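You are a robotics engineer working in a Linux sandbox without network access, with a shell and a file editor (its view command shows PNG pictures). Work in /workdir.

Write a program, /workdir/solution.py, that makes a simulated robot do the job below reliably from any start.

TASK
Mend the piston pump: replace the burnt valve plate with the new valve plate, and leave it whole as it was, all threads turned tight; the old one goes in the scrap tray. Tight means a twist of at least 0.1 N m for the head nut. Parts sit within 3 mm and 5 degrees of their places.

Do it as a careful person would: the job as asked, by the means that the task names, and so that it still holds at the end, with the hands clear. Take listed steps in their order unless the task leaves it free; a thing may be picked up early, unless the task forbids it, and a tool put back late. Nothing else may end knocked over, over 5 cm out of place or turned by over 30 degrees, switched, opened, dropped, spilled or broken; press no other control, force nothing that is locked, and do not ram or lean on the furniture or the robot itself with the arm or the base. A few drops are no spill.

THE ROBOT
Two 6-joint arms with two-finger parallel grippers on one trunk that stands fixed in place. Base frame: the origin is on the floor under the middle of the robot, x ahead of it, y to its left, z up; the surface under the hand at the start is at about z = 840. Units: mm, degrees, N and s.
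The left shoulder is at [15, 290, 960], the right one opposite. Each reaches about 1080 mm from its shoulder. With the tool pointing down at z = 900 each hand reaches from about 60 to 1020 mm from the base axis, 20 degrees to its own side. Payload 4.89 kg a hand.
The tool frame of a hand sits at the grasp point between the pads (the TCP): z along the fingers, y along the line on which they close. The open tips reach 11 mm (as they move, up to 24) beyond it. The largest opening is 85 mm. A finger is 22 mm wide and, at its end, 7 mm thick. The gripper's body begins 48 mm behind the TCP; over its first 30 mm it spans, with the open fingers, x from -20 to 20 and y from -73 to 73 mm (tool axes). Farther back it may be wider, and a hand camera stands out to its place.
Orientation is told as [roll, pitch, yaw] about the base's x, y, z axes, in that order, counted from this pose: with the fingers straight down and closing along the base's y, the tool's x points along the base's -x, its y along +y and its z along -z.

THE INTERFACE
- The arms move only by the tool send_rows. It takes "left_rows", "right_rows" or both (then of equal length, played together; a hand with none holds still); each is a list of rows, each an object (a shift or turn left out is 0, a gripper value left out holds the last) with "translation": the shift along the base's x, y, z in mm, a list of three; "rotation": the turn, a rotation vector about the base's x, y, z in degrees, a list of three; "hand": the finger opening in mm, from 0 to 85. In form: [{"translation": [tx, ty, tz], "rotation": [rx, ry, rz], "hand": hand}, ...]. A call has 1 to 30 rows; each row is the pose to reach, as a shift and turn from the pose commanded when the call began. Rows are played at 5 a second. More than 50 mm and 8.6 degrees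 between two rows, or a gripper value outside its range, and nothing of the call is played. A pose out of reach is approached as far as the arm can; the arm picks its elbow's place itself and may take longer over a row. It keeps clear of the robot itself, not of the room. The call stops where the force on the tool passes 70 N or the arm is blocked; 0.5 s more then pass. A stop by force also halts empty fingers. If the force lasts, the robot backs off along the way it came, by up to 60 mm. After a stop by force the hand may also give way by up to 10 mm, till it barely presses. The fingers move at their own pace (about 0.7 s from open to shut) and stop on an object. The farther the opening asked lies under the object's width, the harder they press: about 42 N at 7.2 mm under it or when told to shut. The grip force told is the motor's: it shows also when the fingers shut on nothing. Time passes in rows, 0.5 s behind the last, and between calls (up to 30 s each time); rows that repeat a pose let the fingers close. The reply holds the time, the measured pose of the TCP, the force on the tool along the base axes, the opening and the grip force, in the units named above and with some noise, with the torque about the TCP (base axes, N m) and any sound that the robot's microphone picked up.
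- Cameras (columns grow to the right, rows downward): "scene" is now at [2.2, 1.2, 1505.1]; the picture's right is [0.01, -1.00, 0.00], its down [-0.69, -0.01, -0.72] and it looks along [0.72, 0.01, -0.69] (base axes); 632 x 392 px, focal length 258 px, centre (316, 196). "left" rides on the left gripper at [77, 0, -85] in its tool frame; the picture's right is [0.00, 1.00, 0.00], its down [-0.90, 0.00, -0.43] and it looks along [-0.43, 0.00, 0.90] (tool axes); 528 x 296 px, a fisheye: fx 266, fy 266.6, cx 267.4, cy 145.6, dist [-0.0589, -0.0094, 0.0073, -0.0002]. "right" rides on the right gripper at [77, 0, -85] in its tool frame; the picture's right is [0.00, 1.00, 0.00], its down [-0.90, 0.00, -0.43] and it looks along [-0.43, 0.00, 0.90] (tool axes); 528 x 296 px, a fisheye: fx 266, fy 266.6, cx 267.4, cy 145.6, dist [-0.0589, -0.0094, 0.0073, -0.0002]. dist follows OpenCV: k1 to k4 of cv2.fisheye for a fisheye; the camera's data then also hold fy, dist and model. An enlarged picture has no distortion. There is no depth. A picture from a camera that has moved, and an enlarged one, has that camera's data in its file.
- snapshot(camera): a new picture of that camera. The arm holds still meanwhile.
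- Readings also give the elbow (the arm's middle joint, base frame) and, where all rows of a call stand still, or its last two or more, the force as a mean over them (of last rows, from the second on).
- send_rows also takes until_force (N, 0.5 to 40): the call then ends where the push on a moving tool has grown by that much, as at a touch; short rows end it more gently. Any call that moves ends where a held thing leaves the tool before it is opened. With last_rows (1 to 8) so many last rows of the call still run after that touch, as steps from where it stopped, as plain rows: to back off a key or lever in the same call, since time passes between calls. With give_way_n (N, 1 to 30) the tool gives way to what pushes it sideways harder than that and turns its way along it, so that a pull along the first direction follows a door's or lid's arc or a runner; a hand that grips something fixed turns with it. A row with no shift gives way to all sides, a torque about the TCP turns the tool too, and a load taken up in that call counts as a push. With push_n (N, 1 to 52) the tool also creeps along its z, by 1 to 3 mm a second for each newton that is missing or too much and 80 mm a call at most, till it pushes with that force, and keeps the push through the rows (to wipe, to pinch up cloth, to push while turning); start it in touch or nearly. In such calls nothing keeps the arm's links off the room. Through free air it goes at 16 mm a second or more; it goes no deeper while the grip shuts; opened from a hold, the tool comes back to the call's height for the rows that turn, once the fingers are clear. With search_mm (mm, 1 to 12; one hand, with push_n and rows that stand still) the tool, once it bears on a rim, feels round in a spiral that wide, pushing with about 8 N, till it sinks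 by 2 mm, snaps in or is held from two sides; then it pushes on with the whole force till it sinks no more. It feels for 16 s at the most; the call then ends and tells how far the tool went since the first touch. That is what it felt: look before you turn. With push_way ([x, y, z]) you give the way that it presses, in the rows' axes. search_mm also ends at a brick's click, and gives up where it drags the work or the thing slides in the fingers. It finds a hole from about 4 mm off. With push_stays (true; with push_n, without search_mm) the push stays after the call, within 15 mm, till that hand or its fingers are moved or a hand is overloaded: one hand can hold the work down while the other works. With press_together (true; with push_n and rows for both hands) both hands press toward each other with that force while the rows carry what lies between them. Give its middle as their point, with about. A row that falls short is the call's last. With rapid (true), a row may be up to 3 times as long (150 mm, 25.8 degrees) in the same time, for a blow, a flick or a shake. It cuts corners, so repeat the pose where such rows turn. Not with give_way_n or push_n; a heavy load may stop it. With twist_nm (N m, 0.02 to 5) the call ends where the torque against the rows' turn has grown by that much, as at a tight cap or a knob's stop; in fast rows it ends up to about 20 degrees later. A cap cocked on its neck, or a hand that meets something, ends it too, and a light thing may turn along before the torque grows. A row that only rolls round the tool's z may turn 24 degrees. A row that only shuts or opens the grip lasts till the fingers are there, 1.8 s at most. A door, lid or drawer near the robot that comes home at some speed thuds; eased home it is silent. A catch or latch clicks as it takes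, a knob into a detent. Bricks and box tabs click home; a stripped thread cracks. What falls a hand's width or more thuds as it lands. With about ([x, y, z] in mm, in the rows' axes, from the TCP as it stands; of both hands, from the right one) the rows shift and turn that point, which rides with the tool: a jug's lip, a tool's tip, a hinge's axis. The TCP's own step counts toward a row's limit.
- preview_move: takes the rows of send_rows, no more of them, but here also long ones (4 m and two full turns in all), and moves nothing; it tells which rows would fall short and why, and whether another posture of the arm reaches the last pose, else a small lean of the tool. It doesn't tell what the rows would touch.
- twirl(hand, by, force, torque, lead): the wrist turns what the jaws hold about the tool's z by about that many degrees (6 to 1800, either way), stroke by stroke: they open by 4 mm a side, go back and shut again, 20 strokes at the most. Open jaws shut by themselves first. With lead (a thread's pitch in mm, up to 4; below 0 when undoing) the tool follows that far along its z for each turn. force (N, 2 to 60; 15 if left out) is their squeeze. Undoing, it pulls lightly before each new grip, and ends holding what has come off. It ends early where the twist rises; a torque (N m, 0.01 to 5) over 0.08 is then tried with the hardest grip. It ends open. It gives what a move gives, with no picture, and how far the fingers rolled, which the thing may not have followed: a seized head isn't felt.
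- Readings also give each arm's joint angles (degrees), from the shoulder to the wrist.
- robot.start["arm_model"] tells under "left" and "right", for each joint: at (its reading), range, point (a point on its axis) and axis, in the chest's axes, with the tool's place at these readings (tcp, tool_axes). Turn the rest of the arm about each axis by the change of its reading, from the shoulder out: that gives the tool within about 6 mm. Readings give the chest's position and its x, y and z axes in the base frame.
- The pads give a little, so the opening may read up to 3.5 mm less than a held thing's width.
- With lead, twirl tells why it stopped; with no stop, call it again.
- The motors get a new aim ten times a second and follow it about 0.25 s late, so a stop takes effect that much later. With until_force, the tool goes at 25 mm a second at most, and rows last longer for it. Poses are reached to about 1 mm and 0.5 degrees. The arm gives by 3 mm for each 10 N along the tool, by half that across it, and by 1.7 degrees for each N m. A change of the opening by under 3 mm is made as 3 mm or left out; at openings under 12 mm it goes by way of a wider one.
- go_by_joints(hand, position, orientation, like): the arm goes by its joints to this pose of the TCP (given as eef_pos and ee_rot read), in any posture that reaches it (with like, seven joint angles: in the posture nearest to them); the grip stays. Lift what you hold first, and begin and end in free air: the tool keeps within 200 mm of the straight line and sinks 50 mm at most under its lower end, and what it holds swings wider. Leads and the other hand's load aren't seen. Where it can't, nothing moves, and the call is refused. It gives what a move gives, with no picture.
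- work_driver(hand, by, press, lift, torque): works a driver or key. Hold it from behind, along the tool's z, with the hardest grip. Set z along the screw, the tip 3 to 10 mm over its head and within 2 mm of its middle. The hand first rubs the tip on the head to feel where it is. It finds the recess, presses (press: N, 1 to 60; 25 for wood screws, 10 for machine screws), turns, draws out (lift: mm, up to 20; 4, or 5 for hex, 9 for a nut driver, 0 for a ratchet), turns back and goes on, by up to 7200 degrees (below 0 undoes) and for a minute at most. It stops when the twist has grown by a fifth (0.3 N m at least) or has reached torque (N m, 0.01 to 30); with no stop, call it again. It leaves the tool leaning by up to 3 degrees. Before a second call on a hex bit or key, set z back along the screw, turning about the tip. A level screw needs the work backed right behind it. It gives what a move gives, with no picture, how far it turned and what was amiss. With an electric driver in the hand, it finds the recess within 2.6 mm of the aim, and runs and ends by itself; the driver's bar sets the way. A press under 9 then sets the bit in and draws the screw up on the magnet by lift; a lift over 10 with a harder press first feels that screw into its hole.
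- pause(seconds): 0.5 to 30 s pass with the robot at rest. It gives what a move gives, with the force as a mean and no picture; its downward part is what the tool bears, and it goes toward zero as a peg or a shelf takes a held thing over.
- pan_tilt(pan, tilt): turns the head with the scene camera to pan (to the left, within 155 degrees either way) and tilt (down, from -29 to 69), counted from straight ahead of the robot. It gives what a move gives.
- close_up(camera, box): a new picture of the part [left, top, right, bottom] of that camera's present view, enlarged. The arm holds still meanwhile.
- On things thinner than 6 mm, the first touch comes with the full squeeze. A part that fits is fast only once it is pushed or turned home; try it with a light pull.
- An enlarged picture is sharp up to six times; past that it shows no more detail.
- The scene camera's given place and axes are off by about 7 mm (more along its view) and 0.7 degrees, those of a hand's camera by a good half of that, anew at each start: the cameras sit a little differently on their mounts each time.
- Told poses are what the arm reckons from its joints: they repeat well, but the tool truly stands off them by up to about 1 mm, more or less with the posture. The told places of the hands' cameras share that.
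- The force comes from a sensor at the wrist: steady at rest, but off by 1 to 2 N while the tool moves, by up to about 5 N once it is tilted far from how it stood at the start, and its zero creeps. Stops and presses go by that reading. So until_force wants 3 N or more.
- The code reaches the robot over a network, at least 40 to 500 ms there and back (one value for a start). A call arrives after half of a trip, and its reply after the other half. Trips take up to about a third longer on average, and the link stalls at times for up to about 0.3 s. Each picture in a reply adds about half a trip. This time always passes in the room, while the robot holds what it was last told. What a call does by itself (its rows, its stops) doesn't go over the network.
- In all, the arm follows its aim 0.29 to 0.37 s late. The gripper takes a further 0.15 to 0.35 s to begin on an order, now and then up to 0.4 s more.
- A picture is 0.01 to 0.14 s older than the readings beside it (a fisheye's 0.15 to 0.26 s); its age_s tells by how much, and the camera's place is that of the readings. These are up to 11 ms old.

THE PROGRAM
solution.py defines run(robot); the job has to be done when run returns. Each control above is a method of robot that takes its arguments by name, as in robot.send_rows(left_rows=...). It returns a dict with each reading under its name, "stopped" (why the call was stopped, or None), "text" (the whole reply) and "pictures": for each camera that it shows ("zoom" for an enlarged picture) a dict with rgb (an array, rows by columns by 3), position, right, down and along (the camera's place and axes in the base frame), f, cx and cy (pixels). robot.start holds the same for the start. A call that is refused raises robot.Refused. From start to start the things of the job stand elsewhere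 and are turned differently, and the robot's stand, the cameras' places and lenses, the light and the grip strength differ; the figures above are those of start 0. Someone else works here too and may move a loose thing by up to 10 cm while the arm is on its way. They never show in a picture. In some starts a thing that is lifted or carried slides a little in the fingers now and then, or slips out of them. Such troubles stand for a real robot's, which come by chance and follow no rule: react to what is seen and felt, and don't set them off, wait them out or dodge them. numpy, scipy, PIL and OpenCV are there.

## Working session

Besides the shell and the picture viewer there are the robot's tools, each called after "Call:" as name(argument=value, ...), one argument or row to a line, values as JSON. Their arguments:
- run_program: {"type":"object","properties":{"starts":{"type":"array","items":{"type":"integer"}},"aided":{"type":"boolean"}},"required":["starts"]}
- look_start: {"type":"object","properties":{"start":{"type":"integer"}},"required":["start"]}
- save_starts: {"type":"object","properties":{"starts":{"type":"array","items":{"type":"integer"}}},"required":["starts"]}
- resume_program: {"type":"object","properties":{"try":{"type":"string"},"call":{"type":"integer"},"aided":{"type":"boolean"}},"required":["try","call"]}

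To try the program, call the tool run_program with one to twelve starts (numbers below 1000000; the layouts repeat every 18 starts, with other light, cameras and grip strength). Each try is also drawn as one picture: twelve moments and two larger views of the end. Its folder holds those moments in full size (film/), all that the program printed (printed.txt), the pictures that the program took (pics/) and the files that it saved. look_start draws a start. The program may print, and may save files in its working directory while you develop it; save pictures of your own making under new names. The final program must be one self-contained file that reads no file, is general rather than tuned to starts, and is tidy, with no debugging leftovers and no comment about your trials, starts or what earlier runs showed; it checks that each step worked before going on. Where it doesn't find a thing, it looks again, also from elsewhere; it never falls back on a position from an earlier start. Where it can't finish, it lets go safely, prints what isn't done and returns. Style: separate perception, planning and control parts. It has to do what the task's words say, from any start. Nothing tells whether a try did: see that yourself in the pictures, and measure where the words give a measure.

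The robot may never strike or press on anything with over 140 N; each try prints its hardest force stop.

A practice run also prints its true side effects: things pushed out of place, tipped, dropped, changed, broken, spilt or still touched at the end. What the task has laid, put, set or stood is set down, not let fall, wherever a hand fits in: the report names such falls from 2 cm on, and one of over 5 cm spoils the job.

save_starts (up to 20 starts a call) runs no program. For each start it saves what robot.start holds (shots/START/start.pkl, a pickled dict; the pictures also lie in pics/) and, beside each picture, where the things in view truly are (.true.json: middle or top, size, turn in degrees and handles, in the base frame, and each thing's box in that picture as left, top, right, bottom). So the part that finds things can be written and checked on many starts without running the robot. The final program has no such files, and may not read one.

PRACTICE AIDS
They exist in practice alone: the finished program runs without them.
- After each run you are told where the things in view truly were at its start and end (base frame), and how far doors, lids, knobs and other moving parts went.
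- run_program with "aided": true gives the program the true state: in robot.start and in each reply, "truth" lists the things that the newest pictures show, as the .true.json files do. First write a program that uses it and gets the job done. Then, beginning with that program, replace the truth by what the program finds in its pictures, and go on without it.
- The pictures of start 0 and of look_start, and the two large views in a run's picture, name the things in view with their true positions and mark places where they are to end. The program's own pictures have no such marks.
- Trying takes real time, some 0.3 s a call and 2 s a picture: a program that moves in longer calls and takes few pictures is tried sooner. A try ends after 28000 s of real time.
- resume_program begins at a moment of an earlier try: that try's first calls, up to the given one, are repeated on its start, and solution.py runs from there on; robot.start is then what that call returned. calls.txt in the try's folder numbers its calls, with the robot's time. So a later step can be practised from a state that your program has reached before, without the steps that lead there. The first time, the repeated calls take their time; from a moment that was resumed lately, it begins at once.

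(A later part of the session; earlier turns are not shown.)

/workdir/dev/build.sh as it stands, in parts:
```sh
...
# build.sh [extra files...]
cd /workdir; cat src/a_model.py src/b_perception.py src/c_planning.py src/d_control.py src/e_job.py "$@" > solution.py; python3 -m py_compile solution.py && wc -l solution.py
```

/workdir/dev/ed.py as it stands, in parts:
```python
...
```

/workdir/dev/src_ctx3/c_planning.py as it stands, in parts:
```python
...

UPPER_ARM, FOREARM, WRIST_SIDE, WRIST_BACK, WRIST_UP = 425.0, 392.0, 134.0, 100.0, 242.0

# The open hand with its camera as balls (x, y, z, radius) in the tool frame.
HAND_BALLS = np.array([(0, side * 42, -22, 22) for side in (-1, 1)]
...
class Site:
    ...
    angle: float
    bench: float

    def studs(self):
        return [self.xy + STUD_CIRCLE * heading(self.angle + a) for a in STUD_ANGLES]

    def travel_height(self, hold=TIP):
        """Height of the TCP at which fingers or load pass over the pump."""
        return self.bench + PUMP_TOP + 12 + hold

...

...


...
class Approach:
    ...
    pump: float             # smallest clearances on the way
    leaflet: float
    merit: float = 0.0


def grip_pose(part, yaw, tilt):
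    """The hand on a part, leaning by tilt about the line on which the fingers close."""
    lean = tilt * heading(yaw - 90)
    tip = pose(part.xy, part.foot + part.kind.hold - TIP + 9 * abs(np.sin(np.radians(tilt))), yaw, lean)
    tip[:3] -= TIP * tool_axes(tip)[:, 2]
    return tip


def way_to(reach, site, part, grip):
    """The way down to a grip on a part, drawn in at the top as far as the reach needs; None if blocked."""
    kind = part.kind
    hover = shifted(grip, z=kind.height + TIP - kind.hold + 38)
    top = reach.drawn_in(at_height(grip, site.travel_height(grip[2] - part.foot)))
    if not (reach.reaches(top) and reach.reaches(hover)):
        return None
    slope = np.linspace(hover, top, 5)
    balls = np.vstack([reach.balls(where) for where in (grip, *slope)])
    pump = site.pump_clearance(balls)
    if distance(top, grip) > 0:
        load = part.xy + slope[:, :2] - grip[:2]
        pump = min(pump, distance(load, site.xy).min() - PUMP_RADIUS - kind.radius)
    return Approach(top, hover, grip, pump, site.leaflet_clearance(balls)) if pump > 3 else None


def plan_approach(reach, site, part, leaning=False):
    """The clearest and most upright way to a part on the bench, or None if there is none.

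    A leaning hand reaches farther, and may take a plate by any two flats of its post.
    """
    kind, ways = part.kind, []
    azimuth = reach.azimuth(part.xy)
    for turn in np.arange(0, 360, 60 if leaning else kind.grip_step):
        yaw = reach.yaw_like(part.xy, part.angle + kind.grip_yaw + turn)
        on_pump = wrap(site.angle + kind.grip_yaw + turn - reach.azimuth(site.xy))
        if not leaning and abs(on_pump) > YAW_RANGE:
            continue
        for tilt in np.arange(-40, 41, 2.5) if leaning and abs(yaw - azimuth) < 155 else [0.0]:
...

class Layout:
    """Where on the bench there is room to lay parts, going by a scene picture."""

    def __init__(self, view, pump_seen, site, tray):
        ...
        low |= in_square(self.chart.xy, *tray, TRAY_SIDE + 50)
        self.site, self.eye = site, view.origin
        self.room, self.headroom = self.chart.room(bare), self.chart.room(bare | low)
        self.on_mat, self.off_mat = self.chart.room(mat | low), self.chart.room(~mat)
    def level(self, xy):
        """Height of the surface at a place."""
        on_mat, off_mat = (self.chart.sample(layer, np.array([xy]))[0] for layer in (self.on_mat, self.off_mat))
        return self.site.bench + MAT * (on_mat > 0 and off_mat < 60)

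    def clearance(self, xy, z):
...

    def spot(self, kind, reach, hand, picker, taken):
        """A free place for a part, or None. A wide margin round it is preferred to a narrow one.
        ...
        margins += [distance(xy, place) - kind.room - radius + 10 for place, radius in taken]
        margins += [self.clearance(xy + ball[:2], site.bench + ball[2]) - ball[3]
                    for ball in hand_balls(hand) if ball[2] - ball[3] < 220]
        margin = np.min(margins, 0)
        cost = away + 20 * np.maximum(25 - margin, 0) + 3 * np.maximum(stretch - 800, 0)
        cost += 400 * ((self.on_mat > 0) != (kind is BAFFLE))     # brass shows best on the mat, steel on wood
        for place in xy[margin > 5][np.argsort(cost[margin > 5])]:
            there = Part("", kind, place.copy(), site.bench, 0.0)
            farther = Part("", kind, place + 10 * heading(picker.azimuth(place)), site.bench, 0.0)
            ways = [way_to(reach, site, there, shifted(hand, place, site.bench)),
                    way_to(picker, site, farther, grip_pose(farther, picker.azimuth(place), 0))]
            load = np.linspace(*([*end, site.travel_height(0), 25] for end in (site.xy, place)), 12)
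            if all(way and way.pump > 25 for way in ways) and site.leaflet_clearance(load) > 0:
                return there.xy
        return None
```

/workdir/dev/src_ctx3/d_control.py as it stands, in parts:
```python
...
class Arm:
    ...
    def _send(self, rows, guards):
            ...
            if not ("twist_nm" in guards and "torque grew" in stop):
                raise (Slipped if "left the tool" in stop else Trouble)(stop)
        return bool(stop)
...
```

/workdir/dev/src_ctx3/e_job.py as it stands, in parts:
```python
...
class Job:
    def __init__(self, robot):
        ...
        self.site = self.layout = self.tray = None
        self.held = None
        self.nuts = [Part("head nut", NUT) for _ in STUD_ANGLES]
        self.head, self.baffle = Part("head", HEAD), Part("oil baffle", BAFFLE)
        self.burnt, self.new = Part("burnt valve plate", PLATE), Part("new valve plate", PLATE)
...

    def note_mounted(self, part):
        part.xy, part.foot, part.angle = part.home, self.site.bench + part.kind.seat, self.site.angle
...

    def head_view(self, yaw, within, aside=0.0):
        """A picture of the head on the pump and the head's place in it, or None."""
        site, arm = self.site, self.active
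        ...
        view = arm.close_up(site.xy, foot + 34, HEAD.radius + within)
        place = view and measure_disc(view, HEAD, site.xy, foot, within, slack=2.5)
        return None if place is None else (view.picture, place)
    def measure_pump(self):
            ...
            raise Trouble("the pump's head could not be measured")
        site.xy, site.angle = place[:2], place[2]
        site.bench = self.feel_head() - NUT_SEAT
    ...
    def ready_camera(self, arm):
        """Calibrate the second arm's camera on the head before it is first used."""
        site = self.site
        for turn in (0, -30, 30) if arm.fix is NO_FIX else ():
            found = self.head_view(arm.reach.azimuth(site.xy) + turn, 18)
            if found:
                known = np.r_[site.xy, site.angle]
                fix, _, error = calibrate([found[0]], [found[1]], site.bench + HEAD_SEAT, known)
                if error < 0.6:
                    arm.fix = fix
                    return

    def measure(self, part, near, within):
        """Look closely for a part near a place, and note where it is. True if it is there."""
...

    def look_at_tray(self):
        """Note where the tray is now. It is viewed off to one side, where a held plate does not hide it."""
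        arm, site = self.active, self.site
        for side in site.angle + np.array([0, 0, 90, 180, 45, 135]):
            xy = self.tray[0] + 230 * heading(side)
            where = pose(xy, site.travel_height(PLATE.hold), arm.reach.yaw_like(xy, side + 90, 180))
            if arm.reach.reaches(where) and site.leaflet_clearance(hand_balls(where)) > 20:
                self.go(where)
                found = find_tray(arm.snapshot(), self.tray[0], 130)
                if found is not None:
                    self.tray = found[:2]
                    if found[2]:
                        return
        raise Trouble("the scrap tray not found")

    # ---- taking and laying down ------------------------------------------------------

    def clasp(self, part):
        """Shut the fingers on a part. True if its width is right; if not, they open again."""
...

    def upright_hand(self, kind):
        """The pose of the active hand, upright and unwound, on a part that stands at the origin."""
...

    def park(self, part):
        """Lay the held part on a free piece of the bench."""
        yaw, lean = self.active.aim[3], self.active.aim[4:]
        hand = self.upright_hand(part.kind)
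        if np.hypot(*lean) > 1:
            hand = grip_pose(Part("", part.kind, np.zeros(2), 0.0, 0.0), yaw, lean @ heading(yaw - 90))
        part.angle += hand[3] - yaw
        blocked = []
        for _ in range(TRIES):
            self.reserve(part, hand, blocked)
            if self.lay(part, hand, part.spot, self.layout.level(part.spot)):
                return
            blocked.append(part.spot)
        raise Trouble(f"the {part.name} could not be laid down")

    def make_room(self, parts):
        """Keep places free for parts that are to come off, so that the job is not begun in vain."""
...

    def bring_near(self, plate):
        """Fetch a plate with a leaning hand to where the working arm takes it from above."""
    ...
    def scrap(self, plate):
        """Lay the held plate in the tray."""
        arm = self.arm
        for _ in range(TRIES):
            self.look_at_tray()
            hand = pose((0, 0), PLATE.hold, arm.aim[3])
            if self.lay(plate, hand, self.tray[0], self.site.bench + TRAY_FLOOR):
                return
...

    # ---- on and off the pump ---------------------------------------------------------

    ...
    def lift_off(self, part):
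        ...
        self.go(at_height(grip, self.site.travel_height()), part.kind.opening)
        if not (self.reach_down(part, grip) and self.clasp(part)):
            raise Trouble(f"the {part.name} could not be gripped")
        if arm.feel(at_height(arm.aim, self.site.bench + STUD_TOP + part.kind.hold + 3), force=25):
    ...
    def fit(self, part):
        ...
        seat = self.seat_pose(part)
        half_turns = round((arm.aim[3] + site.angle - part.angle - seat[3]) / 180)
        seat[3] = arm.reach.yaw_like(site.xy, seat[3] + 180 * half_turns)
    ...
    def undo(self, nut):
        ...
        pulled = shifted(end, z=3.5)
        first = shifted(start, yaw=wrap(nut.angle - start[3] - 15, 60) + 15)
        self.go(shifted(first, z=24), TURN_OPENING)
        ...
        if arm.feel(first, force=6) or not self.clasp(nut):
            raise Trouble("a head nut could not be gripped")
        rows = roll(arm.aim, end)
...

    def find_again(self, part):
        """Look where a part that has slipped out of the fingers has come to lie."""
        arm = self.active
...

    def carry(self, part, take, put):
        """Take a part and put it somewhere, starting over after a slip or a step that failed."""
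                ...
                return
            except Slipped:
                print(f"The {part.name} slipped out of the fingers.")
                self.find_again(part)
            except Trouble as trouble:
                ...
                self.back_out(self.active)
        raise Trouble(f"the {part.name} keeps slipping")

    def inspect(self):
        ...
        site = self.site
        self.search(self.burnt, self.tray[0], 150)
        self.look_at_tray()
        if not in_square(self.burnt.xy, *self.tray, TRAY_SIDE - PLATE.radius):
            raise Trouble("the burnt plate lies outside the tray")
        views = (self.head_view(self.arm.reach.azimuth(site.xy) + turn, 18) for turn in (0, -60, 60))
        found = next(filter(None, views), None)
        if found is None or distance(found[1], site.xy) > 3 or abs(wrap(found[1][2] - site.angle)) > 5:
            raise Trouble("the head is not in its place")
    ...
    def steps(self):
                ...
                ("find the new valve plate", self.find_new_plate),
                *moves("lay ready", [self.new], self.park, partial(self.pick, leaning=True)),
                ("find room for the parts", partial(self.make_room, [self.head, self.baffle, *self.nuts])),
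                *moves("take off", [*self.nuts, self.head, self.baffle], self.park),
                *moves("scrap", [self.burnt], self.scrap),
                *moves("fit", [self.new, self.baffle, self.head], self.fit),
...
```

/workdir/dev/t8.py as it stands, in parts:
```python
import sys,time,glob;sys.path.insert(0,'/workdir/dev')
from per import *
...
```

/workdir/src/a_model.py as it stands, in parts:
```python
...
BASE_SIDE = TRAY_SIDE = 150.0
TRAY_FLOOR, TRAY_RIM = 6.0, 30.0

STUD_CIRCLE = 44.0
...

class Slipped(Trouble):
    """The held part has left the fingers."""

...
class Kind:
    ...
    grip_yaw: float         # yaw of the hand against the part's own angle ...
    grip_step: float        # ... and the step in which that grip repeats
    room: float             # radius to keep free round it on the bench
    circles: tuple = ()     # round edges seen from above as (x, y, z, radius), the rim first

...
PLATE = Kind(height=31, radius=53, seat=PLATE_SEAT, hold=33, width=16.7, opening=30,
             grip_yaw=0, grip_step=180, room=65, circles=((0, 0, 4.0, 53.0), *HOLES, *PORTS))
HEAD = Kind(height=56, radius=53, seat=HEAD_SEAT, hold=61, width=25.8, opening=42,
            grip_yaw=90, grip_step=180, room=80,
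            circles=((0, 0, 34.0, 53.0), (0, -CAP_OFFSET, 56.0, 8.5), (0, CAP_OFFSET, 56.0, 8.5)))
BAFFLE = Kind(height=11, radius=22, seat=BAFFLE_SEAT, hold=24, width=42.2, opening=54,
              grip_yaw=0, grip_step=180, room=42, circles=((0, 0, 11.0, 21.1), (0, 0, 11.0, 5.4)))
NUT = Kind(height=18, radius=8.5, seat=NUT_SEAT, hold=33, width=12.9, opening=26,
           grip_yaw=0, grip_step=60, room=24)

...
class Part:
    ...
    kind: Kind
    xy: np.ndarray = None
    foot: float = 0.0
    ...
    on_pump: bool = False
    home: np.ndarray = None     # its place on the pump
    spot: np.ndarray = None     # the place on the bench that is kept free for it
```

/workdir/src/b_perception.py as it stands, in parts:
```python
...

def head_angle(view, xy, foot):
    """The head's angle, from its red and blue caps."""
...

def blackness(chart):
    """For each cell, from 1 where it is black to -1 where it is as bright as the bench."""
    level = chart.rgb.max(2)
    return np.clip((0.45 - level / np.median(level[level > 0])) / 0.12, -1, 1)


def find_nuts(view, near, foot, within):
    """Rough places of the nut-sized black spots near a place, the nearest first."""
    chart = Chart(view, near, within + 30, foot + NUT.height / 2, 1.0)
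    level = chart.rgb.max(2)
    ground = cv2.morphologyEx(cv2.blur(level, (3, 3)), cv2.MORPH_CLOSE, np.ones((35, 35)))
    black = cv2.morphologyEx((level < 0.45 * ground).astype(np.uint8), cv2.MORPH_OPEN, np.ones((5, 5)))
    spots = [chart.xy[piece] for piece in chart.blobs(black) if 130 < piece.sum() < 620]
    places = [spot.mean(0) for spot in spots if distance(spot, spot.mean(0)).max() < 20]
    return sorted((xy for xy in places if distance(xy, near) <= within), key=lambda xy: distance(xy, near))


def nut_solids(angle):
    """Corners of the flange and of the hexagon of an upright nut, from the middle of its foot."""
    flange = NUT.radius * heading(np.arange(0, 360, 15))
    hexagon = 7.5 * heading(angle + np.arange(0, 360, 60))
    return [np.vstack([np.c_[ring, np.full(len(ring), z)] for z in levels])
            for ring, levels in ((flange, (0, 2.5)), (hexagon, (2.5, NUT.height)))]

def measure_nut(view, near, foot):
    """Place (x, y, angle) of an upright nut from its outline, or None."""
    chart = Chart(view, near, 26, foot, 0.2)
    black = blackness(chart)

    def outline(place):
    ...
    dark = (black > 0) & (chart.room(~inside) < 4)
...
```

```bash
cd /workdir && grep -E "DROP|find_nuts|measure_nut" runs/023_start1/printed.txt | cut -c1-200 | head -60; P=runs/023_start1/pics; python3 - <<'EOF'
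from PIL import Image
import glob
fs=['runs/023_start1/pics/%03d_zoom.png'%n for n in (52,56,60,64,138,142,152,155)]+['runs/021_start8/pics/225_zoom.png','runs/021_start2/pics/213_zoom.png','runs/019_start1/pics/216_zoom.png','runs/019_start1/pics/262_zoom.png']
m=Image.new('RGB',(6*264,2*264))
for k,f in enumerate(fs): m.paste(Image.open(f).resize((264,264)),(k%6*264,k//6*264))
m.save('pics/a.png')
EOF
```

```text
DROP 0 204 40 [ 504. -199.] {'name': 'head nut', 'centre': [503.0, -89.0, 851.0], 'size': [17.0, 17.0, 18.0], 'yaw': -143.0, 'tilt': 0, 'foot_top_z': [842.0, 860.0]}
    find_nuts [[503.0, -89.0], 838.9, 14] -> [[498.59, -86.0]] 0.0s
    measure_nut [[498.59, -86.0], 838.9] -> None 0.1s
    find_nuts [[503.0, -89.0], 838.9, 150] -> [[500.5, -88.57]] 0.0s
    find_nuts [[500.5, -88.57], 838.9, 12] -> [[500.92, -87.22]] 0.0s
    measure_nut [[500.92, -87.22], 838.9] -> [501.18, -87.39, 2.82] 0.0s
    find_nuts [[501.18, -87.39], 838.9, 14] -> [[499.55, -85.0]] 0.0s
    measure_nut [[499.55, -85.0], 838.9] -> None 0.0s
    find_nuts [[501.18, -87.39], 838.9, 150] -> [[500.28, -88.07]] 0.0s
    find_nuts [[500.28, -88.07], 838.9, 12] -> [[500.78, -87.32]] 0.0s
    measure_nut [[500.78, -87.32], 838.9] -> [501.17, -87.27, -1.81] 0.0s
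    find_nuts [[501.17, -87.27], 838.9, 14] -> [[501.89, -88.77]] 0.0s
    measure_nut [[501.89, -88.77], 838.9] -> None 0.0s
    find_nuts [[501.17, -87.27], 838.9, 150] -> [[501.06, -88.27]] 0.0s
    find_nuts [[501.06, -88.27], 838.9, 12] -> [[501.3, -87.33]] 0.0s
    measure_nut [[501.3, -87.33], 838.9] -> [501.45, -87.33, -4.53] 0.0s
    find_nuts [[501.45, -87.33], 838.9, 14] -> [[502.24, -88.74]] 0.0s
    measure_nut [[502.24, -88.74], 838.9] -> None 0.0s
    find_nuts [[501.45, -87.33], 838.9, 150] -> [[500.13, -88.41]] 0.0s
    find_nuts [[500.13, -88.41], 838.9, 12] -> [[500.53, -87.74]] 0.0s
    measure_nut [[500.53, -87.74], 838.9] -> [501.11, -87.58, 0.79] 0.0s
    find_nuts [[501.11, -87.58], 838.9, 14] -> [[499.93, -84.64]] 0.0s
    measure_nut [[499.93, -84.64], 838.9] -> None 0.0s
    find_nuts [[501.11, -87.58], 838.9, 150] -> [[500.82, -87.54]] 0.0s
    find_nuts [[500.82, -87.54], 838.9, 12] -> [[500.75, -87.0]] 0.0s
    measure_nut [[500.75, -87.0], 838.9] -> [501.11, -87.35, -0.42] 0.0s
    find_nuts [[501.11, -87.35], 838.9, 14] -> [[501.69, -88.19]] 0.0s
    measure_nut [[501.69, -88.19], 838.9] -> None 0.0s
    find_nuts [[501.11, -87.35], 838.9, 150] -> [[501.07, -88.25]] 0.0s
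    find_nuts [[501.07, -88.25], 838.9, 12] -> [[500.99, -87.73]] 0.0s
    measure_nut [[500.99, -87.73], 838.9] -> [501.39, -87.48, 1.9] 0.0s
    find_nuts [[501.39, -87.48], 838.9, 14] -> [[499.53, -85.21]] 0.0s
    measure_nut [[499.53, -85.21], 838.9] -> None 0.0s
    find_nuts [[501.39, -87.48], 838.9, 150] -> [[500.32, -87.9]] 0.0s
    find_nuts [[500.32, -87.9], 838.9, 12] -> [[500.83, -87.36]] 0.0s
    measure_nut [[500.83, -87.36], 838.9] -> [501.08, -87.19, 10.4] 0.1s
    find_nuts [[501.08, -87.19], 838.9, 14] -> [[498.87, -85.68]] 0.0s
    measure_nut [[498.87, -85.68], 838.9] -> None 0.1s
    find_nuts [[501.08, -87.19], 838.9, 150] -> [[500.56, -88.06]] 0.0s
    find_nuts [[500.56, -88.06], 838.9, 12] -> [[500.9, -87.0]] 0.0s
    measure_nut [[500.9, -87.0], 838.9] -> [501.16, -87.14, 12.67] 0.0s
DROP 1 204 0 [ 384. -198.] {'name': 'head nut', 'centre': [384.0, -199.0, 849.0], 'size': [17.0, 17.0, 18.0], 'yaw': -82.0, 'tilt': 0, 'foot_top_z': [840.0, 858.0]}
    find_nuts [[384.0, -199.0], 838.9, 14] -> [[383.45, -198.35]] 0.0s
    measure_nut [[383.45, -198.35], 838.9] -> [384.05, -198.34, 36.75] 0.1s
DROP 1 204 40 [ 384. -198.] {'name': 'head nut', 'centre': [503.0, -89.0, 851.0], 'size': [17.0, 17.0, 18.0], 'yaw': -143.0, 'tilt': 0, 'foot_top_z': [842.0, 860.0]}
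    find_nuts [[503.0, -89.0], 838.9, 14] -> [] 0.0s
    find_nuts [[503.0, -89.0], 838.9, 150] -> [[500.12, -87.49]] 0.0s
    find_nuts [[503.0, -89.0], 838.9, 150] -> [[499.61, -89.42]] 0.1s
    find_nuts [[503.0, -89.0], 838.9, 150] -> [[502.52, -86.83]] 0.0s
    find_nuts [[503.0, -89.0], 838.9, 150] -> [[501.96, -91.25]] 0.0s
    find_nuts [[503.0, -89.0], 838.9, 150] -> [[505.03, -89.0]] 0.0s
    find_nuts [[503.0, -89.0], 838.9, 150] -> [[504.3, -91.07]] 0.0s
```

View /workdir/pics/a.png

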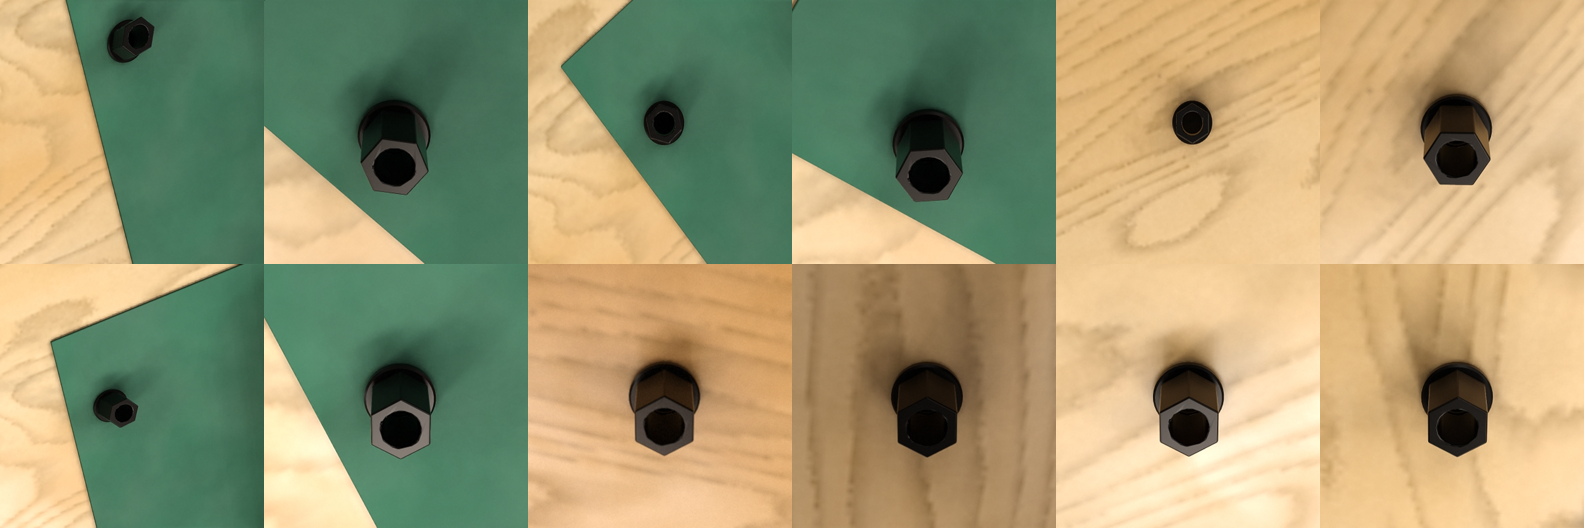

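```bash
cd /workdir && cat > /tmp/e3.py <<'EOF'
import sys; sys.path.insert(0,'/workdir/dev')
from ed import *
cut('b_perception.py','def blackness','def nut_solids','''def blackness(chart):
    """Two layers from -1 to 1: where a small thing is black, and where it is black or gleams grey."""
    def ground(layer):
        smooth = cv2.GaussianBlur(layer, (0, 0), 1 / chart.cell)
        return cv2.morphologyEx(smooth, cv2.MORPH_CLOSE, np.ones((int(35 / chart.cell),) * 2))

    level, colour = chart.rgb.max(2) + 1, np.ptp(chart.rgb, axis=2)
    black = (0.45 - level / ground(level)) / 0.12
    grey = np.minimum((0.4 * ground(colour) - 4 - colour) / 6, (170 - level) / 20)
    return np.clip([black, np.maximum(black, grey)], -1, 1)


def find_nuts(view, near, foot, within):
    """Rough places of the nut-sized black spots near a place, the nearest first."""
    chart = Chart(view, near, within + 30, foot + NUT.height / 2, 1.0)
    black, dark = blackness(chart) > 0
    pieces = chart.blobs(cv2.morphologyEx(dark.astype(np.uint8), cv2.MORPH_OPEN, np.ones((5, 5))))
    spots = [chart.xy[piece] for piece in pieces if 130 < piece.sum() < 620 and black[piece].mean() > 0.4]
    places = [spot.mean(0) for spot in spots if distance(spot, spot.mean(0)).max() < 20]
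    return sorted((xy for xy in places if distance(xy, near) <= within), key=lambda xy: distance(xy, near))


''')
sub('b_perception.py','''    """Place (x, y, angle) of an upright nut from its outline, or None."""
    chart = Chart(view, near, 26, foot, 0.2)
    black = blackness(chart)
''','''    """Pose of an upright nut from its outline, or None."""
    chart = Chart(view, near, 26, foot, 0.2)
    black = blackness(chart)[1]
''')
sub('b_perception.py','''    return place if (inside & dark)''','''    return pose(place, foot, place[2]) if (inside & dark)''')
EOF
python3 /tmp/e3.py && cat src/a_model.py src/b_perception.py > dev/per.py && cat > dev/t9.py <<'EOF'
import sys,time,glob,re;sys.path.insert(0,'/workdir/dev')
from per import *
from cam import load
from PIL import Image
np.set_printoptions(suppress=True,precision=1,linewidth=200)
def fixof(run):
    l=[x for x in open(run+'/printed.txt') if x.startswith('    calibrate [97')][1]
    return np.array(eval(l.split('->')[1].rsplit(' ',1)[0])[0])
tiles=[]
for run,ns,z in (('023_start1',(52,56,60,64,72,80,88,152,155),841),('023_start1',(138,142),839),('021_start8',(225,270,313,352),840),('021_start2',(213,257,298,341),840),('019_start1',(216,262,306,348),839)):
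    run='/workdir/runs/'+run;fix=fixof(run)
    for n in ns:
        v=View(load(run+'/pics/%03d_zoom.png'%n),fix)
        c=v.on_plane(np.array([[264.,264]]),z+9)[0]
        f=find_nuts(v,c,z,14 if n not in (52,152) else 50)
        print(run[-10:],n,f,[measure_nut(v,x,z) for x in f])
        b=blackness(Chart(v,f[0] if f else c,26,z,0.2))[1];tiles.append(cv2.resize((b*127+128).astype(np.uint8),(150,150)))
tiles+=[tiles[0]*0]*(-len(tiles)%8)
Image.fromarray(np.vstack([np.hstack(tiles[i:i+8]) for i in range(0,len(tiles),8)])).save('/workdir/pics/a.png')
run='/workdir/runs/023_start1';fix=fixof(run)
for n in (51,59,67,137,151,158,160,163,165,168,171):
    print(n,np.array(find_nuts(View(load(run+'/pics/%03d_left.png'%n),fix),(520,-100),840,280)).round().tolist())
EOF
python3 dev/t9.py
```

```text
023_start1 52 [array([501.6, -87.6])] [array([501.6, -86.7, 841. ,  32.4,   0. ,   0. ])]
023_start1 56 [array([502.6, -89.1])] [array([503.2, -89.4, 841. ,  35.1,   0. ,   0. ])]
023_start1 60 [array([500.9, -87.2])] [array([501.1, -87.4, 841. ,   8.6,   0. ,   0. ])]
023_start1 64 [array([502.6, -88.8])] [array([502.9, -89.2, 841. , -23.5,   0. ,   0. ])]
023_start1 72 [array([502.8, -89.3])] [array([503.1, -89.8, 841. ,  37.2,   0. ,   0. ])]
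023_start1 80 [array([503. , -88.8])] [array([503.2, -89.4, 841. ,  37.2,   0. ,   0. ])]
023_start1 88 [array([502.5, -88.6])] [array([502.9, -89.1, 841. , -23.6,   0. ,   0. ])]
023_start1 152 [array([500.5, -88.8])] [array([501.1, -88.2, 841. ,  37. ,   0. ,   0. ])]
023_start1 155 [array([500.7, -88.1])] [array([502.6, -88.8, 841. , -23.6,   0. ,   0. ])]
023_start1 138 [array([ 381.8, -196.5])] [array([ 381.8, -196.5,  839. ,    2.7,    0. ,    0. ])]
023_start1 142 [array([ 383.5, -198.4])] [array([ 384. , -198.3,  839. ,   37.2,    0. ,    0. ])]
021_start8 225 [array([ 424.3, -270. ])] [array([ 424.6, -269.9,  840. ,   14. ,    0. ,    0. ])]
021_start8 270 [array([ 434.1, -340.5])] [array([ 434.5, -340.2,  840. ,   13.9,    0. ,    0. ])]
021_start8 313 [array([ 373.1, -310.6])] [array([ 373.4, -310.5,  840. ,   14.7,    0. ,    0. ])]
021_start8 352 [array([ 399.8, -394.5])] [array([ 400.1, -394.6,  840. ,   14.5,    0. ,    0. ])]
021_start2 213 [array([ 615.4, -149.5])] [array([ 615.4, -150. ,  840. ,   37.2,    0. ,    0. ])]
021_start2 257 [array([ 449.4, -275.3])] [array([ 449.8, -275.4,  840. ,   37.5,    0. ,    0. ])]
021_start2 298 [array([ 390.4, -295.5])] [array([ 390.4, -295.8,  840. ,   37.1,    0. ,    0. ])]
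021_start2 341 [array([ 434.5, -339.1])] [array([ 434.6, -339.5,  840. ,   37.4,    0. ,    0. ])]
019_start1 216 [array([ 455.2, -255.9])] [array([ 455.6, -255.9,  839. ,   37. ,    0. ,    0. ])]
019_start1 262 [array([ 395.4, -280.5])] [array([ 395.7, -280.9,  839. ,   37.4,    0. ,    0. ])]
019_start1 306 [array([ 445.7, -320. ])] [array([ 445.8, -320.4,  839. ,   37.7,    0. ,    0. ])]
019_start1 348 [array([ 335.1, -270.1])] [array([ 335.3, -270.6,  839. ,   37.8,    0. ,    0. ])]
51 [[503.0, -87.0], [756.0, -148.0], [614.0, 145.0]]
59 [[500.0, -89.0], [614.0, 25.0], [756.0, -106.0], [587.0, -330.0]]
67 [[500.0, -88.0], [614.0, 24.0], [587.0, -327.0], [614.0, 140.0]]
137 [[500.0, -90.0], [636.0, -144.0], [381.0, -197.0], [615.0, 142.0], [793.0, -113.0]]
151 [[500.0, -89.0], [640.0, -143.0], [616.0, 143.0], [800.0, -111.0]]
158 [[501.0, -88.0], [614.0, 24.0], [759.0, -103.0], [589.0, -331.0]]
160 [[500.0, -89.0], [649.0, 19.0], [650.0, 48.0], [611.0, 138.0], [648.0, 124.0]]
163 [[503.0, -87.0]]
165 [[502.0, -91.0], [614.0, 135.0]]
168 [[505.0, -89.0], [246.0, -43.0]]
171 [[504.0, -91.0], [616.0, 137.0]]
```

View /workdir/pics/a.png

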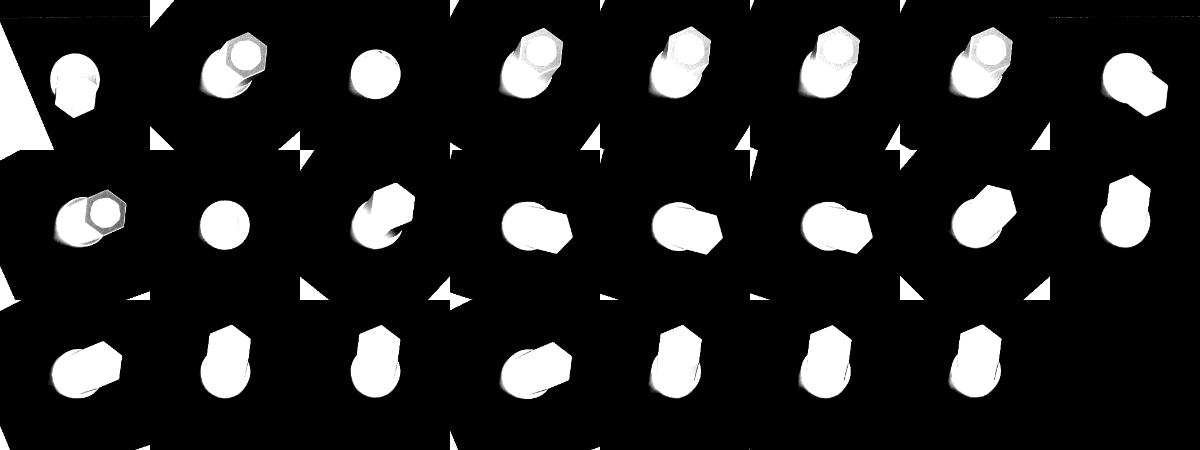

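```bash
cd /workdir && cat > /tmp/e4.py <<'EOF'
import sys; sys.path.insert(0,'/workdir/dev')
from ed import *
# ---------------- model
sub('a_model.py','''class Slipped(Trouble):
    """The held part has left the fingers."""''','''class Lost(Trouble):
    """A part has left the fingers, or is not where they reach for it."""''')
sub('d_control.py','raise (Slipped if','raise (Lost if')
sub('a_model.py','TRAY_FLOOR, TRAY_RIM = 6.0, 30.0\n','BASE_TOP, TRAY_FLOOR, TRAY_RIM = 12.0, 6.0, 30.0\n')
sub('a_model.py','''    grip_step: float        # ... and the step in which that grip repeats
''','''    grip_step: float        # ... and the step in which that grip repeats
    rough_step: float       # the step in which there is a grip that does for fetching it
''')
sub('a_model.py','grip_yaw=0, grip_step=180, room=65, circles','grip_yaw=0, grip_step=180, rough_step=60, room=65, circles')
sub('a_model.py','grip_yaw=90, grip_step=180, room=80','grip_yaw=90, grip_step=180, rough_step=90, room=80')
sub('a_model.py','grip_yaw=0, grip_step=180, room=42, circles=(','grip_yaw=0, grip_step=180, rough_step=45, room=42,\n              circles=(')
sub('a_model.py','grip_step=60, room=24','grip_step=60, rough_step=60, room=24')
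cut('a_model.py','    xy: np.ndarray = None','    home: np','''    place: np.ndarray = None    # pose of the middle of its foot
    on_pump: bool = False
    askew: bool = False         # it does not stand flat on the bench
''')
sub('a_model.py','''kept free for it
''','''kept free for it

    @property
    def xy(self):
        return self.place[:2]
''')
# ---------------- planning
sub('c_planning.py','''    bench: float

''','''    bench: float
    top: float = PUMP_TOP       # more while a fallen part may lie on the pump

''')
sub('c_planning.py','return self.bench + PUMP_TOP + 12 + hold','return self.bench + self.top + 12 + hold')
sub('c_planning.py','WRIST_UP = 425.0, 392.0, 134.0, 100.0, 242.0\n','WRIST_UP = 425.0, 392.0, 134.0, 100.0, 242.0\nHOVER = 68.0            # a load lifted by this much passes over any loose part\n')
cut('c_planning.py','    leaflet: float\n','class Layout','''    leaflet: float
    tilt: float = 0.0
    merit: float = 0.0


def grip_pose(kind, place, yaw, tilt=0.0):
    """The hand on a part at that pose, leaning against it by tilt about the line on which the fingers close."""
    tips = place[:3] + rotation(place)[:, 2] * (kind.hold - TIP + 9 * abs(np.sin(np.radians(tilt))))
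    hand = np.r_[tips, yaw, place[4:] + tilt * heading(yaw - 90)]
    hand[:3] -= TIP * tool_axes(hand)[:, 2]
    return hand


def way_to(reach, site, kind, place, grip):
    """The way down to a grip on a part, drawn in at the top as far as the reach needs; None if blocked."""
    hover = shifted(grip, z=HOVER)
    top = reach.drawn_in(at_height(grip, max(site.travel_height(grip[2] - place[2]), hover[2])))
    if not (reach.reaches(top) and reach.reaches(hover)):
        return None
    slope = np.linspace(hover, top, 5)
    balls = np.vstack([reach.balls(where) for where in (grip, *slope)])
    pump = site.pump_clearance(balls) if place[2] < site.bench + PLATE_SEAT else 30
    if distance(top, grip) > 0:
        load = place[:2] + slope[:, :2] - grip[:2]
        pump = min(pump, distance(load, site.xy).min() - PUMP_RADIUS - kind.radius)
    return Approach(top, hover, grip, pump, site.leaflet_clearance(balls)) if pump > 3 else None


def plan_approach(reach, site, part, rough=False):
    """The clearest and most upright way to a part off the pump, or None if there is none.

    A rough grip only serves to fetch the part: the hand may lean, and take it by any two flats.
    """
    kind, ways = part.kind, []
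    azimuth = reach.azimuth(part.xy)
    for turn in np.arange(0, 360, kind.rough_step if rough else kind.grip_step):
        yaw = reach.yaw_like(part.xy, part.place[3] + kind.grip_yaw + turn)
        on_pump = wrap(site.angle + kind.grip_yaw + turn - reach.azimuth(site.xy))
        if not rough and abs(on_pump) > YAW_RANGE:
            continue
        for tilt in np.arange(-40, 41, 2.5) if rough and abs(yaw - azimuth) < 155 else [0.0]:
            way = way_to(reach, site, kind, part.place, grip_pose(kind, part.place, yaw, tilt))
            if way:
                way.tilt = tilt
                way.merit = min(way.pump, 30) + 0.5 * min(way.leaflet, 10) - 0.3 * abs(tilt) - 0.02 * abs(yaw - azimuth)
                ways.append(way)
    return max(ways, key=lambda way: way.merit, default=None)


''')
sub('c_planning.py','''        self.site, self.eye = site, view.origin
''','''        self.site, self.tray, self.eye = site, tray, view.origin
''')
sub('c_planning.py','''        on_mat, off_mat = (self.chart.sample(layer, np.array([xy]))[0] for layer in (self.on_mat, self.off_mat))
        return self.site.bench + MAT * (on_mat > 0 and off_mat < 60)
''','''        site = self.site
        if in_square(xy, site.xy, site.angle, BASE_SIDE):
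            return site.bench + BASE_TOP
        if in_square(xy, *self.tray, TRAY_SIDE):
            return site.bench + TRAY_FLOOR
        on_mat, off_mat = (self.chart.sample(layer, np.array([xy]))[0] for layer in (self.on_mat, self.off_mat))
        return site.bench + MAT * (on_mat > 0 and off_mat < 60)
''')
sub('c_planning.py','''    def spot(self, kind''','''    def ball_margins(self, xy, balls):
        """For each ball low enough to meet clutter: its clearance when it is shifted by xy."""
        return [self.clearance(xy + ball[:2], ball[2]) - ball[3]
                for ball in balls if ball[2] - ball[3] < self.site.bench + 220]

    def low_road(self, reach, kind, place, way):
        """Poses that take a load from over its place up to travel height, low for as long as there is room."""
        site, road = self.site, [way.hover, way.top]
        balls = [*hand_balls(way.hover), (*place[:2], place[2] + HOVER, kind.radius)]
        for along in np.arange(20, distance(place, site.xy) - 0.71 * BASE_SIDE - kind.radius, 20):
            shift = along * heading(bearing(site.xy - place[:2]))
            nearer = way_to(reach, site, kind, shifted(place, shift), shifted(way.grip, shift))
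            if nearer is None or nearer.pump < 15 or np.min(self.ball_margins(shift[None], balls)) < 5:
                break
            road = [way.hover, nearer.hover, nearer.top]
        return road

    def spot(self, kind''')
sub('c_planning.py','''        margins += [self.clearance(xy + ball[:2], site.bench + ball[2]) - ball[3]
                    for ball in hand_balls(hand) if ball[2] - ball[3] < 220]
        margin = np.min(margins, 0)
''','''        margin = np.min(margins + self.ball_margins(xy, hand_balls(shifted(hand, z=site.bench))), 0)
''')
sub('c_planning.py','''            there = Part("", kind, place.copy(), site.bench, 0.0)
            farther = Part("", kind, place + 10 * heading(picker.azimuth(place)), site.bench, 0.0)
            ways = [way_to(reach, site, there, shifted(hand, place, site.bench)),
                    way_to(picker, site, farther, grip_pose(farther, picker.azimuth(place), 0))]
''','''            farther = pose(place + 10 * heading(picker.azimuth(place)), site.bench, 0)
            ways = [way_to(reach, site, kind, pose(place, site.bench, 0), shifted(hand, place, site.bench)),
                    way_to(picker, site, kind, farther, grip_pose(kind, farther, picker.azimuth(place)))]
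''')
sub('c_planning.py','return there.xy','return place.copy()')
# ---------------- job
J='e_job.py'
sub(J,'''        self.held = None
        self.nuts =''','''        self.held = None
        self.tilt = 0.0         # of the hand against the held part
        self.nuts =''')
cut(J,'    def note_mounted','    def head_view','''    def seat(self, part):
        return pose(part.home, self.site.bench + part.kind.seat, self.site.angle)

    def note_mounted(self, part):
        part.place, part.on_pump, part.askew = self.seat(part), True, False

    def find_new_plate(self):
        self.new.on_pump = False
        if not self.search(self.new, self.site.xy, 400, beyond=70):
            raise Trouble("the new valve plate not found")

''')
sub(J,"a picture" if False else "and the head's place in it","and the head's pose in it")
sub(J,'measure_disc(view, HEAD, site.xy, foot, within, slack=2.5)','measure_disc(view, HEAD, pose(site.xy, foot, 0), within, slack=2.5)')
s=open('/workdir/src/e_job.py').read().replace('site.xy, site.angle = place[:2], place[2]','site.xy, site.angle = place[:2], wrap(place[3])');open('/workdir/src/e_job.py','w').write(s)
sub(J,'''                known = np.r_[site.xy, site.angle]
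                fix, _, error = calibrate([found[0]], [found[1]], site.bench + HEAD_SEAT, known)
''','''                fix, _, error = calibrate([found[0]], [found[1]], site.bench + HEAD_SEAT, self.seat(self.head))
''')
cut(J,'    def measure(self','    def look_at_tray','''    def measure(self, kind, guess, within, askew=False):
        """The pose of a part near a guess, from a close look; None if it is not there."""
        view = self.active.close_up(guess[:2], guess[2] + kind.height / 2, kind.radius + within + 8)
        if view is None:
            return None
        if kind is not NUT:
            return (measure_fallen if askew else measure_disc)(view, kind, guess, within)
        places = (measure_nut(view, xy, guess[2]) for xy in find_nuts(view, guess[:2], guess[2], within))
        return next((place for place in places if place is not None), None)

    def guesses(self, part, view, near, within):
        """Poses at which a picture may show a part, the likeliest first, and none that another part has."""
        kind, bench = part.kind, self.site.bench
        if kind is NUT:
            spots = [pose(xy, self.layout.level(xy), 0) for xy in find_nuts(view, near, bench, within)]
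        else:
            spots = find_fallen(view, kind, near, bench, within)
        others = [other.place for other in self.parts if other is not part and other.kind is kind]
        return [spot for spot in spots if all(np.linalg.norm(spot[:3] - other[:3]) > 1.4 * kind.radius
                                              for other in others)][:6]

    def search(self, part, near, within, beyond=-10):
        """Look for a loose part from above, from one side after the other. True if it is found."""
        arm, site = self.active, self.site
        for turn in (0, 60, -60, 120, -120, 165):
            where = self.view_pose(near, site.travel_height() + 10, arm.reach.azimuth(near) + turn, beyond)
            if where is None:
                continue
            self.go(where, OPEN)
            for guess in self.guesses(part, arm.snapshot(), near, within):
                place = self.measure(part.kind, guess, 14, askew=True)
                if place is not None:
                    level = self.layout.level(place[:2])
                    part.on_pump, part.askew = False, np.hypot(*place[4:]) > 3.5 or abs(place[2] - level) > 5
                    part.place = place if part.askew else pose(place, level, place[3])
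                    return True
        return False

    def is_seated(self, part):
        """Look whether a part sits in its place on the pump."""
        seat, azimuth = self.seat(part), self.active.reach.azimuth(part.home)
        for turn in (0, 70):
            where = self.view_pose(part.home, self.site.travel_height(), azimuth + turn, beyond=10)
            if where is not None:
                self.go(where, OPEN)
                place = self.measure(part.kind, seat, 6)
                if place is not None and distance(place, seat) < 4:
                    return True
        return False

    def find_again(self, part):
        """Look where a lost part has come to lie: in its seat, on the pump or on the bench."""
        site, below = self.site, self.active.at[:2]
        self.held = None
        site.top = PUMP_TOP + part.kind.height
        self.back_out(self.active)
        if distance(below, part.home) < 100 and self.is_seated(part):
            self.note_mounted(part)
        elif not self.search(part, below, 300) and not part.on_pump:
            raise Trouble(f"the {part.name} not found")
        site.top = max(PUMP_TOP, part.place[2] - site.bench + part.kind.height + 10 * part.askew)

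''')
cut(J,'    def look_at_tray','    # ---- taking','''    def look_at_tray(self):
        """Note where the tray is now. It is viewed off to one side, where a held plate does not hide it."""
        arm, site = self.use(self.arm), self.site
        for side in site.angle + np.array([0, 0, 90, 180, 45, 135]):
            xy = self.tray[0] + 230 * heading(side)
            where = pose(xy, site.travel_height(PLATE.hold), arm.reach.yaw_like(xy, side + 90, 180))
            if arm.reach.reaches(where) and site.leaflet_clearance(hand_balls(where)) > 20:
                self.go(where)
                found = find_tray(arm.snapshot(), self.tray[0], 130)
                if found is not None:
                    self.tray = self.layout.tray = found[:2]
                    if found[2]:
                        return
        raise Trouble("the scrap tray not found")

''')
cut(J,'    def clasp','    def upright_hand','''    def clasp(self, part, rough=False):
        """Shut the fingers on a part. True if its width is right; if not, they open again."""
        arm = self.active
        arm.fingers(0)
        if arm.holds(part.kind) or rough and arm.width > part.kind.width:
            self.held, self.tilt, self.site.top = part, 0.0, PUMP_TOP
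        else:
            arm.fingers(part.kind.opening)
        return self.held is part

    def release(self, opening):
        """Open the fingers and draw them up off the part."""
        arm, kind = self.active, self.held.kind
        self.held = None
        arm.glide([(arm.aim, opening)] + line(arm.aim, shifted(arm.aim, z=kind.height + TIP - kind.hold + 12), 15))

    def best_approach(self, part, rough):
        """The arm and the way with which to take a loose part."""
        options = []
        for arm in self.arms if rough else [self.arm]:
            way = plan_approach(arm.reach, self.site, part, rough)
            if way and (arm.fix is not NO_FIX or self.head.on_pump):
                options.append((way.merit + 4 * (arm is self.active), arm, way))
        return max(options, key=lambda option: option[0], default=(0, None, None))[1:]

    def pick(self, part, rough=False):
        """Take a loose part, after a close look at it, and lift it clear."""
        kind = part.kind
        for _ in range(2 * TRIES):
            arm, way = self.best_approach(part, rough)
            if not rough and (way is None or part.askew):
                self.bring_near(part)
                continue
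            if way is None:
                raise Trouble(f"the {part.name} is out of reach")
            self.ready_camera(self.use(arm))
            self.go(way.top, OPEN)
            arm.move(way.hover)
            before, seen = part.place, self.measure(kind, part.place, 14, part.askew)
            if seen is None:
                arm.move(way.top)
                if not self.search(part, part.xy, 200):
                    raise Trouble(f"the {part.name} not found")
                continue
            part.place = seen
            turn = wrap(seen[3] - before[3], kind.rough_step if rough else kind.grip_step)
            if distance(seen, before) < 12 and (abs(turn) < 10 or kind is NUT):
                grip = grip_pose(kind, seen, way.grip[3] + turn, way.tilt)
                if self.reach_down(kind, grip, rough) and self.clasp(part, rough):
                    self.tilt = way.tilt
                    self.lift(part, way, grip)
                    return
                arm.move(shifted(grip, z=HOVER))
            arm.move(way.top)
        raise Trouble(f"the {part.name} could not be picked up")

    def reach_down(self, kind, grip, rough=False):
        """Lower the open fingers round a part. True if nothing was in their way."""
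        arm, above = self.active, shifted(grip, z=kind.height + TIP - kind.hold + 10)
        touched = arm.feel(above, grip, force=6, opening=kind.opening + 20 * rough)
        return not touched or arm.at[2] < grip[2] + (6 if rough else 3.5)

    def lift(self, part, way, grip):
        """Take the part just gripped to travel height, setting it upright if it lay askew."""
        arm = self.active
        road = self.layout.low_road(arm.reach, part.kind, part.place, way)
        arm.move(shifted(grip, z=25), step=10)
        lean = way.tilt * heading(grip[3] - 90)
        arm.move(*(pose(where, where[2], grip[3], lean if where is road[-1] else grip[4:]) for where in road))

    def lay(self, part, hand, place):
        """Set the held part down at that pose. True if it met a surface at about that level."""
        arm, down = self.active, shifted(hand, place[:2], place[2])
        way = way_to(arm.reach, self.site, part.kind, place, down)
        if way is None:
            return False
        road = self.layout.low_road(arm.reach, part.kind, place, way)[::-1]
        self.go(road[0])
        arm.move(*road[1:], shifted(down, z=36))
        borne = arm.feel(shifted(down, z=-12), force=4) and arm.at[2] < down[2] + 15
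        if borne:
            part.place, part.askew = place, False
            self.release(min(arm.width + 22, OPEN))
        arm.move(way.hover, way.top)
        return borne

''')
cut(J,'    def park(self','    def make_room','''    def park(self, part):
        """Lay the held part on a free piece of the bench."""
        yaw = self.active.aim[3]
        hand = grip_pose(part.kind, np.zeros(6), yaw, self.tilt) if self.tilt else self.upright_hand(part.kind)
        blocked = []
        for _ in range(TRIES):
            self.reserve(part, hand, blocked)
            place = pose(part.spot, self.layout.level(part.spot), part.place[3] + hand[3] - yaw)
            if self.lay(part, hand, place):
                return
            blocked.append(part.spot)
        raise Trouble(f"the {part.name} could not be laid down")

''')
cut(J,'    def bring_near','    # ---- on and off','''    def bring_near(self, part):
        """Fetch a part with any grip to where the working arm takes it squarely from above."""
        self.pick(part, rough=True)
        self.park(part)

    def scrap(self, plate):
        """Lay the held plate in the tray."""
        arm = self.arm
        for _ in range(TRIES):
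            hand = self.upright_hand(PLATE)
            if self.lay(plate, hand, pose(self.tray[0], self.site.bench + TRAY_FLOOR, 0)):
                return
            self.look_at_tray()
        raise Trouble("the burnt plate does not go into the tray")

''')
sub(J,'''        arm = self.arm
        for _ in range(TRIES):
            hand = self.upright_hand(PLATE)
            if self.lay(plate, hand, pose(''','''        for _ in range(TRIES):
            if self.lay(plate, self.upright_hand(PLATE), pose(''')
sub(J,'''        if not (self.reach_down(part, grip) and self.clasp(part)):
            raise Trouble(f"the {part.name} could not be gripped")''','''        if not (self.reach_down(part.kind, grip) and self.clasp(part)):
            raise Lost("it is not between the fingers")''')
sub(J,'site.angle - part.angle - seat[3]','site.angle - part.place[3] - seat[3]')
s=open('/workdir/src/e_job.py').read().replace('nut.angle','nut.place[3]');open('/workdir/src/e_job.py','w').write(s)
sub(J,'raise Trouble("a head nut could not be gripped")','raise Lost("it is not between the fingers")')
cut(J,'    def find_again(self, part):\n        """Look where a part that has','    def carry','')
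sub(J,'''            except Slipped:
                print(f"The {part.name} slipped out of the fingers.")
''','''            except Lost as lost:
                print(f"Looking for the {part.name}: {lost}.")
''')
sub(J,'keeps slipping','keeps getting lost')
sub(J,'''        self.search(self.burnt, self.tray[0], 150)
        self.look_at_tray()
        if not in_square(self.burnt.xy, *self.tray, TRAY_SIDE - PLATE.radius):
            raise Trouble("the burnt plate lies outside the tray")''','''        self.look_at_tray()
        if not (self.search(self.burnt, self.tray[0], 150) and in_square(self.burnt.xy, *self.tray, PLATE.radius * 2)):
            raise Trouble("the burnt plate does not lie in the tray")''')
sub(J,'abs(wrap(found[1][2] - site.angle))','abs(wrap(found[1][3] - site.angle))')
sub(J,'partial(self.pick, leaning=True)','partial(self.pick, rough=True)')
sub(J,'''                *moves("scrap"''','''                ("find the scrap tray", self.look_at_tray),
                *moves("scrap"''')
sub('b_perception.py','def head_angle','''def find_fallen(view, kind, near, bench, within):
    """Rough poses of a round part that may lie on the bench or on something else, the likeliest first."""
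    found = [(score - rise / 1000, pose(xy, bench + rise, 0)) for rise in np.arange(2, PUMP_TOP + 6, 13)
             for score, xy in find_discs(view, kind, near, bench + rise, within, count=3)]
    spots, sights = [], []
    for _, spot in sorted(found, key=lambda item: -item[0]):
        sight = view.project(spot[:3] + [0, 0, kind.circles[0][2]])
        if all(distance(sight, other) > 12 for other in sights):
            spots.append(spot)
            sights.append(sight)
    return spots


def head_angle''')
EOF
python3 /tmp/e4.py && dev/build.sh && grep -n "\.angle\b\|\.foot\b\|leaning" src/e_job.py src/c_planning.py | grep -v "site.angle\|self.angle"; cat dev/t6.py
```

```text
1405 solution.py
src/c_planning.py:87:        """Clearance from the wedge right of the pump in which its leaning leaflet may stand."""
src/c_planning.py:107:    """The hand on a part at that pose, leaning against it by tilt about the line on which the fingers close."""
import sys,glob,pickle,json;sys.path.insert(0,'dev')
from cam import load
from PIL import Image
exec(''.join(open(f'src/{n}.py').read() for n in ('a_model','b_perception','c_planning')))
st=pickle.load(open('shots/0/start.pkl','rb'))
R={s:Reach(s,st) for s in ('left','right')}
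ims=[]
for s in range(18):
    p=load(f'shots/{s}/pics/000_scene.png');v=View(p)
    T={t['name']:t for f in glob.glob(f'shots/{s}/pics/*.true.json') for t in json.load(open(f))['things']}
    C=np.array(T['pad head']['centre'][:2],float);a=T['pad head']['yaw']-180
    pl=T.get('valve plate',{'centre':[*(C+[200,20])],'yaw':10})
    seen=find_pump(v);tr=find_tray(v,seen,300);site=Site(C,a,840);tray=(tr[0]+C-seen,tr[1])
    L=Layout(v,seen,site,tray);arm=R['left' if C[1]>-50 else 'right']
    new=Part('',PLATE,np.array(pl['centre'][:2],float),842,pl['yaw'])
    ws=[(w.merit,n,w) for n in R for w in [plan_approach(R[n],site,new,True)] if w];_,n,w=max(ws,key=lambda x:x[0])
    tilt=w.grip[4:]@heading(w.grip[3]-90)
    taken=[(tray[0],75)];im=L.chart.rgb.astype(np.uint8).copy();out=[]
    for k in (PLATE,HEAD,BAFFLE,NUT,NUT,NUT,NUT):
        hand=pose((0,0),k.hold,arm.azimuth(C));r=arm
        if k is PLATE: r=R[n];hand=grip_pose(Part('',k,np.zeros(2),0,0),w.grip[3],tilt)
        xy=L.spot(k,r,hand,arm,taken)
        if xy is None: out.append(None);continue
        taken.append((xy,k.room));out.append((*turned(xy-C,-a).round().astype(int).tolist(),int(L.level(xy)-840)))
        cv2.circle(im,tuple(((xy-L.chart.xy[0,0])/5).astype(int).tolist()),int(k.radius/5),(255,0,255),1)
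    print(s,n[0],round(w.grip[3]),round(tilt),round(w.pump),round(w.leaflet),out);ims.append(cv2.resize(im[::-1][70:220,10:170],None,fx=2,fy=2))
Image.fromarray(np.vstack([np.hstack(ims[i:i+6]) for i in (0,6,12)])).save('pics/a.png')
```

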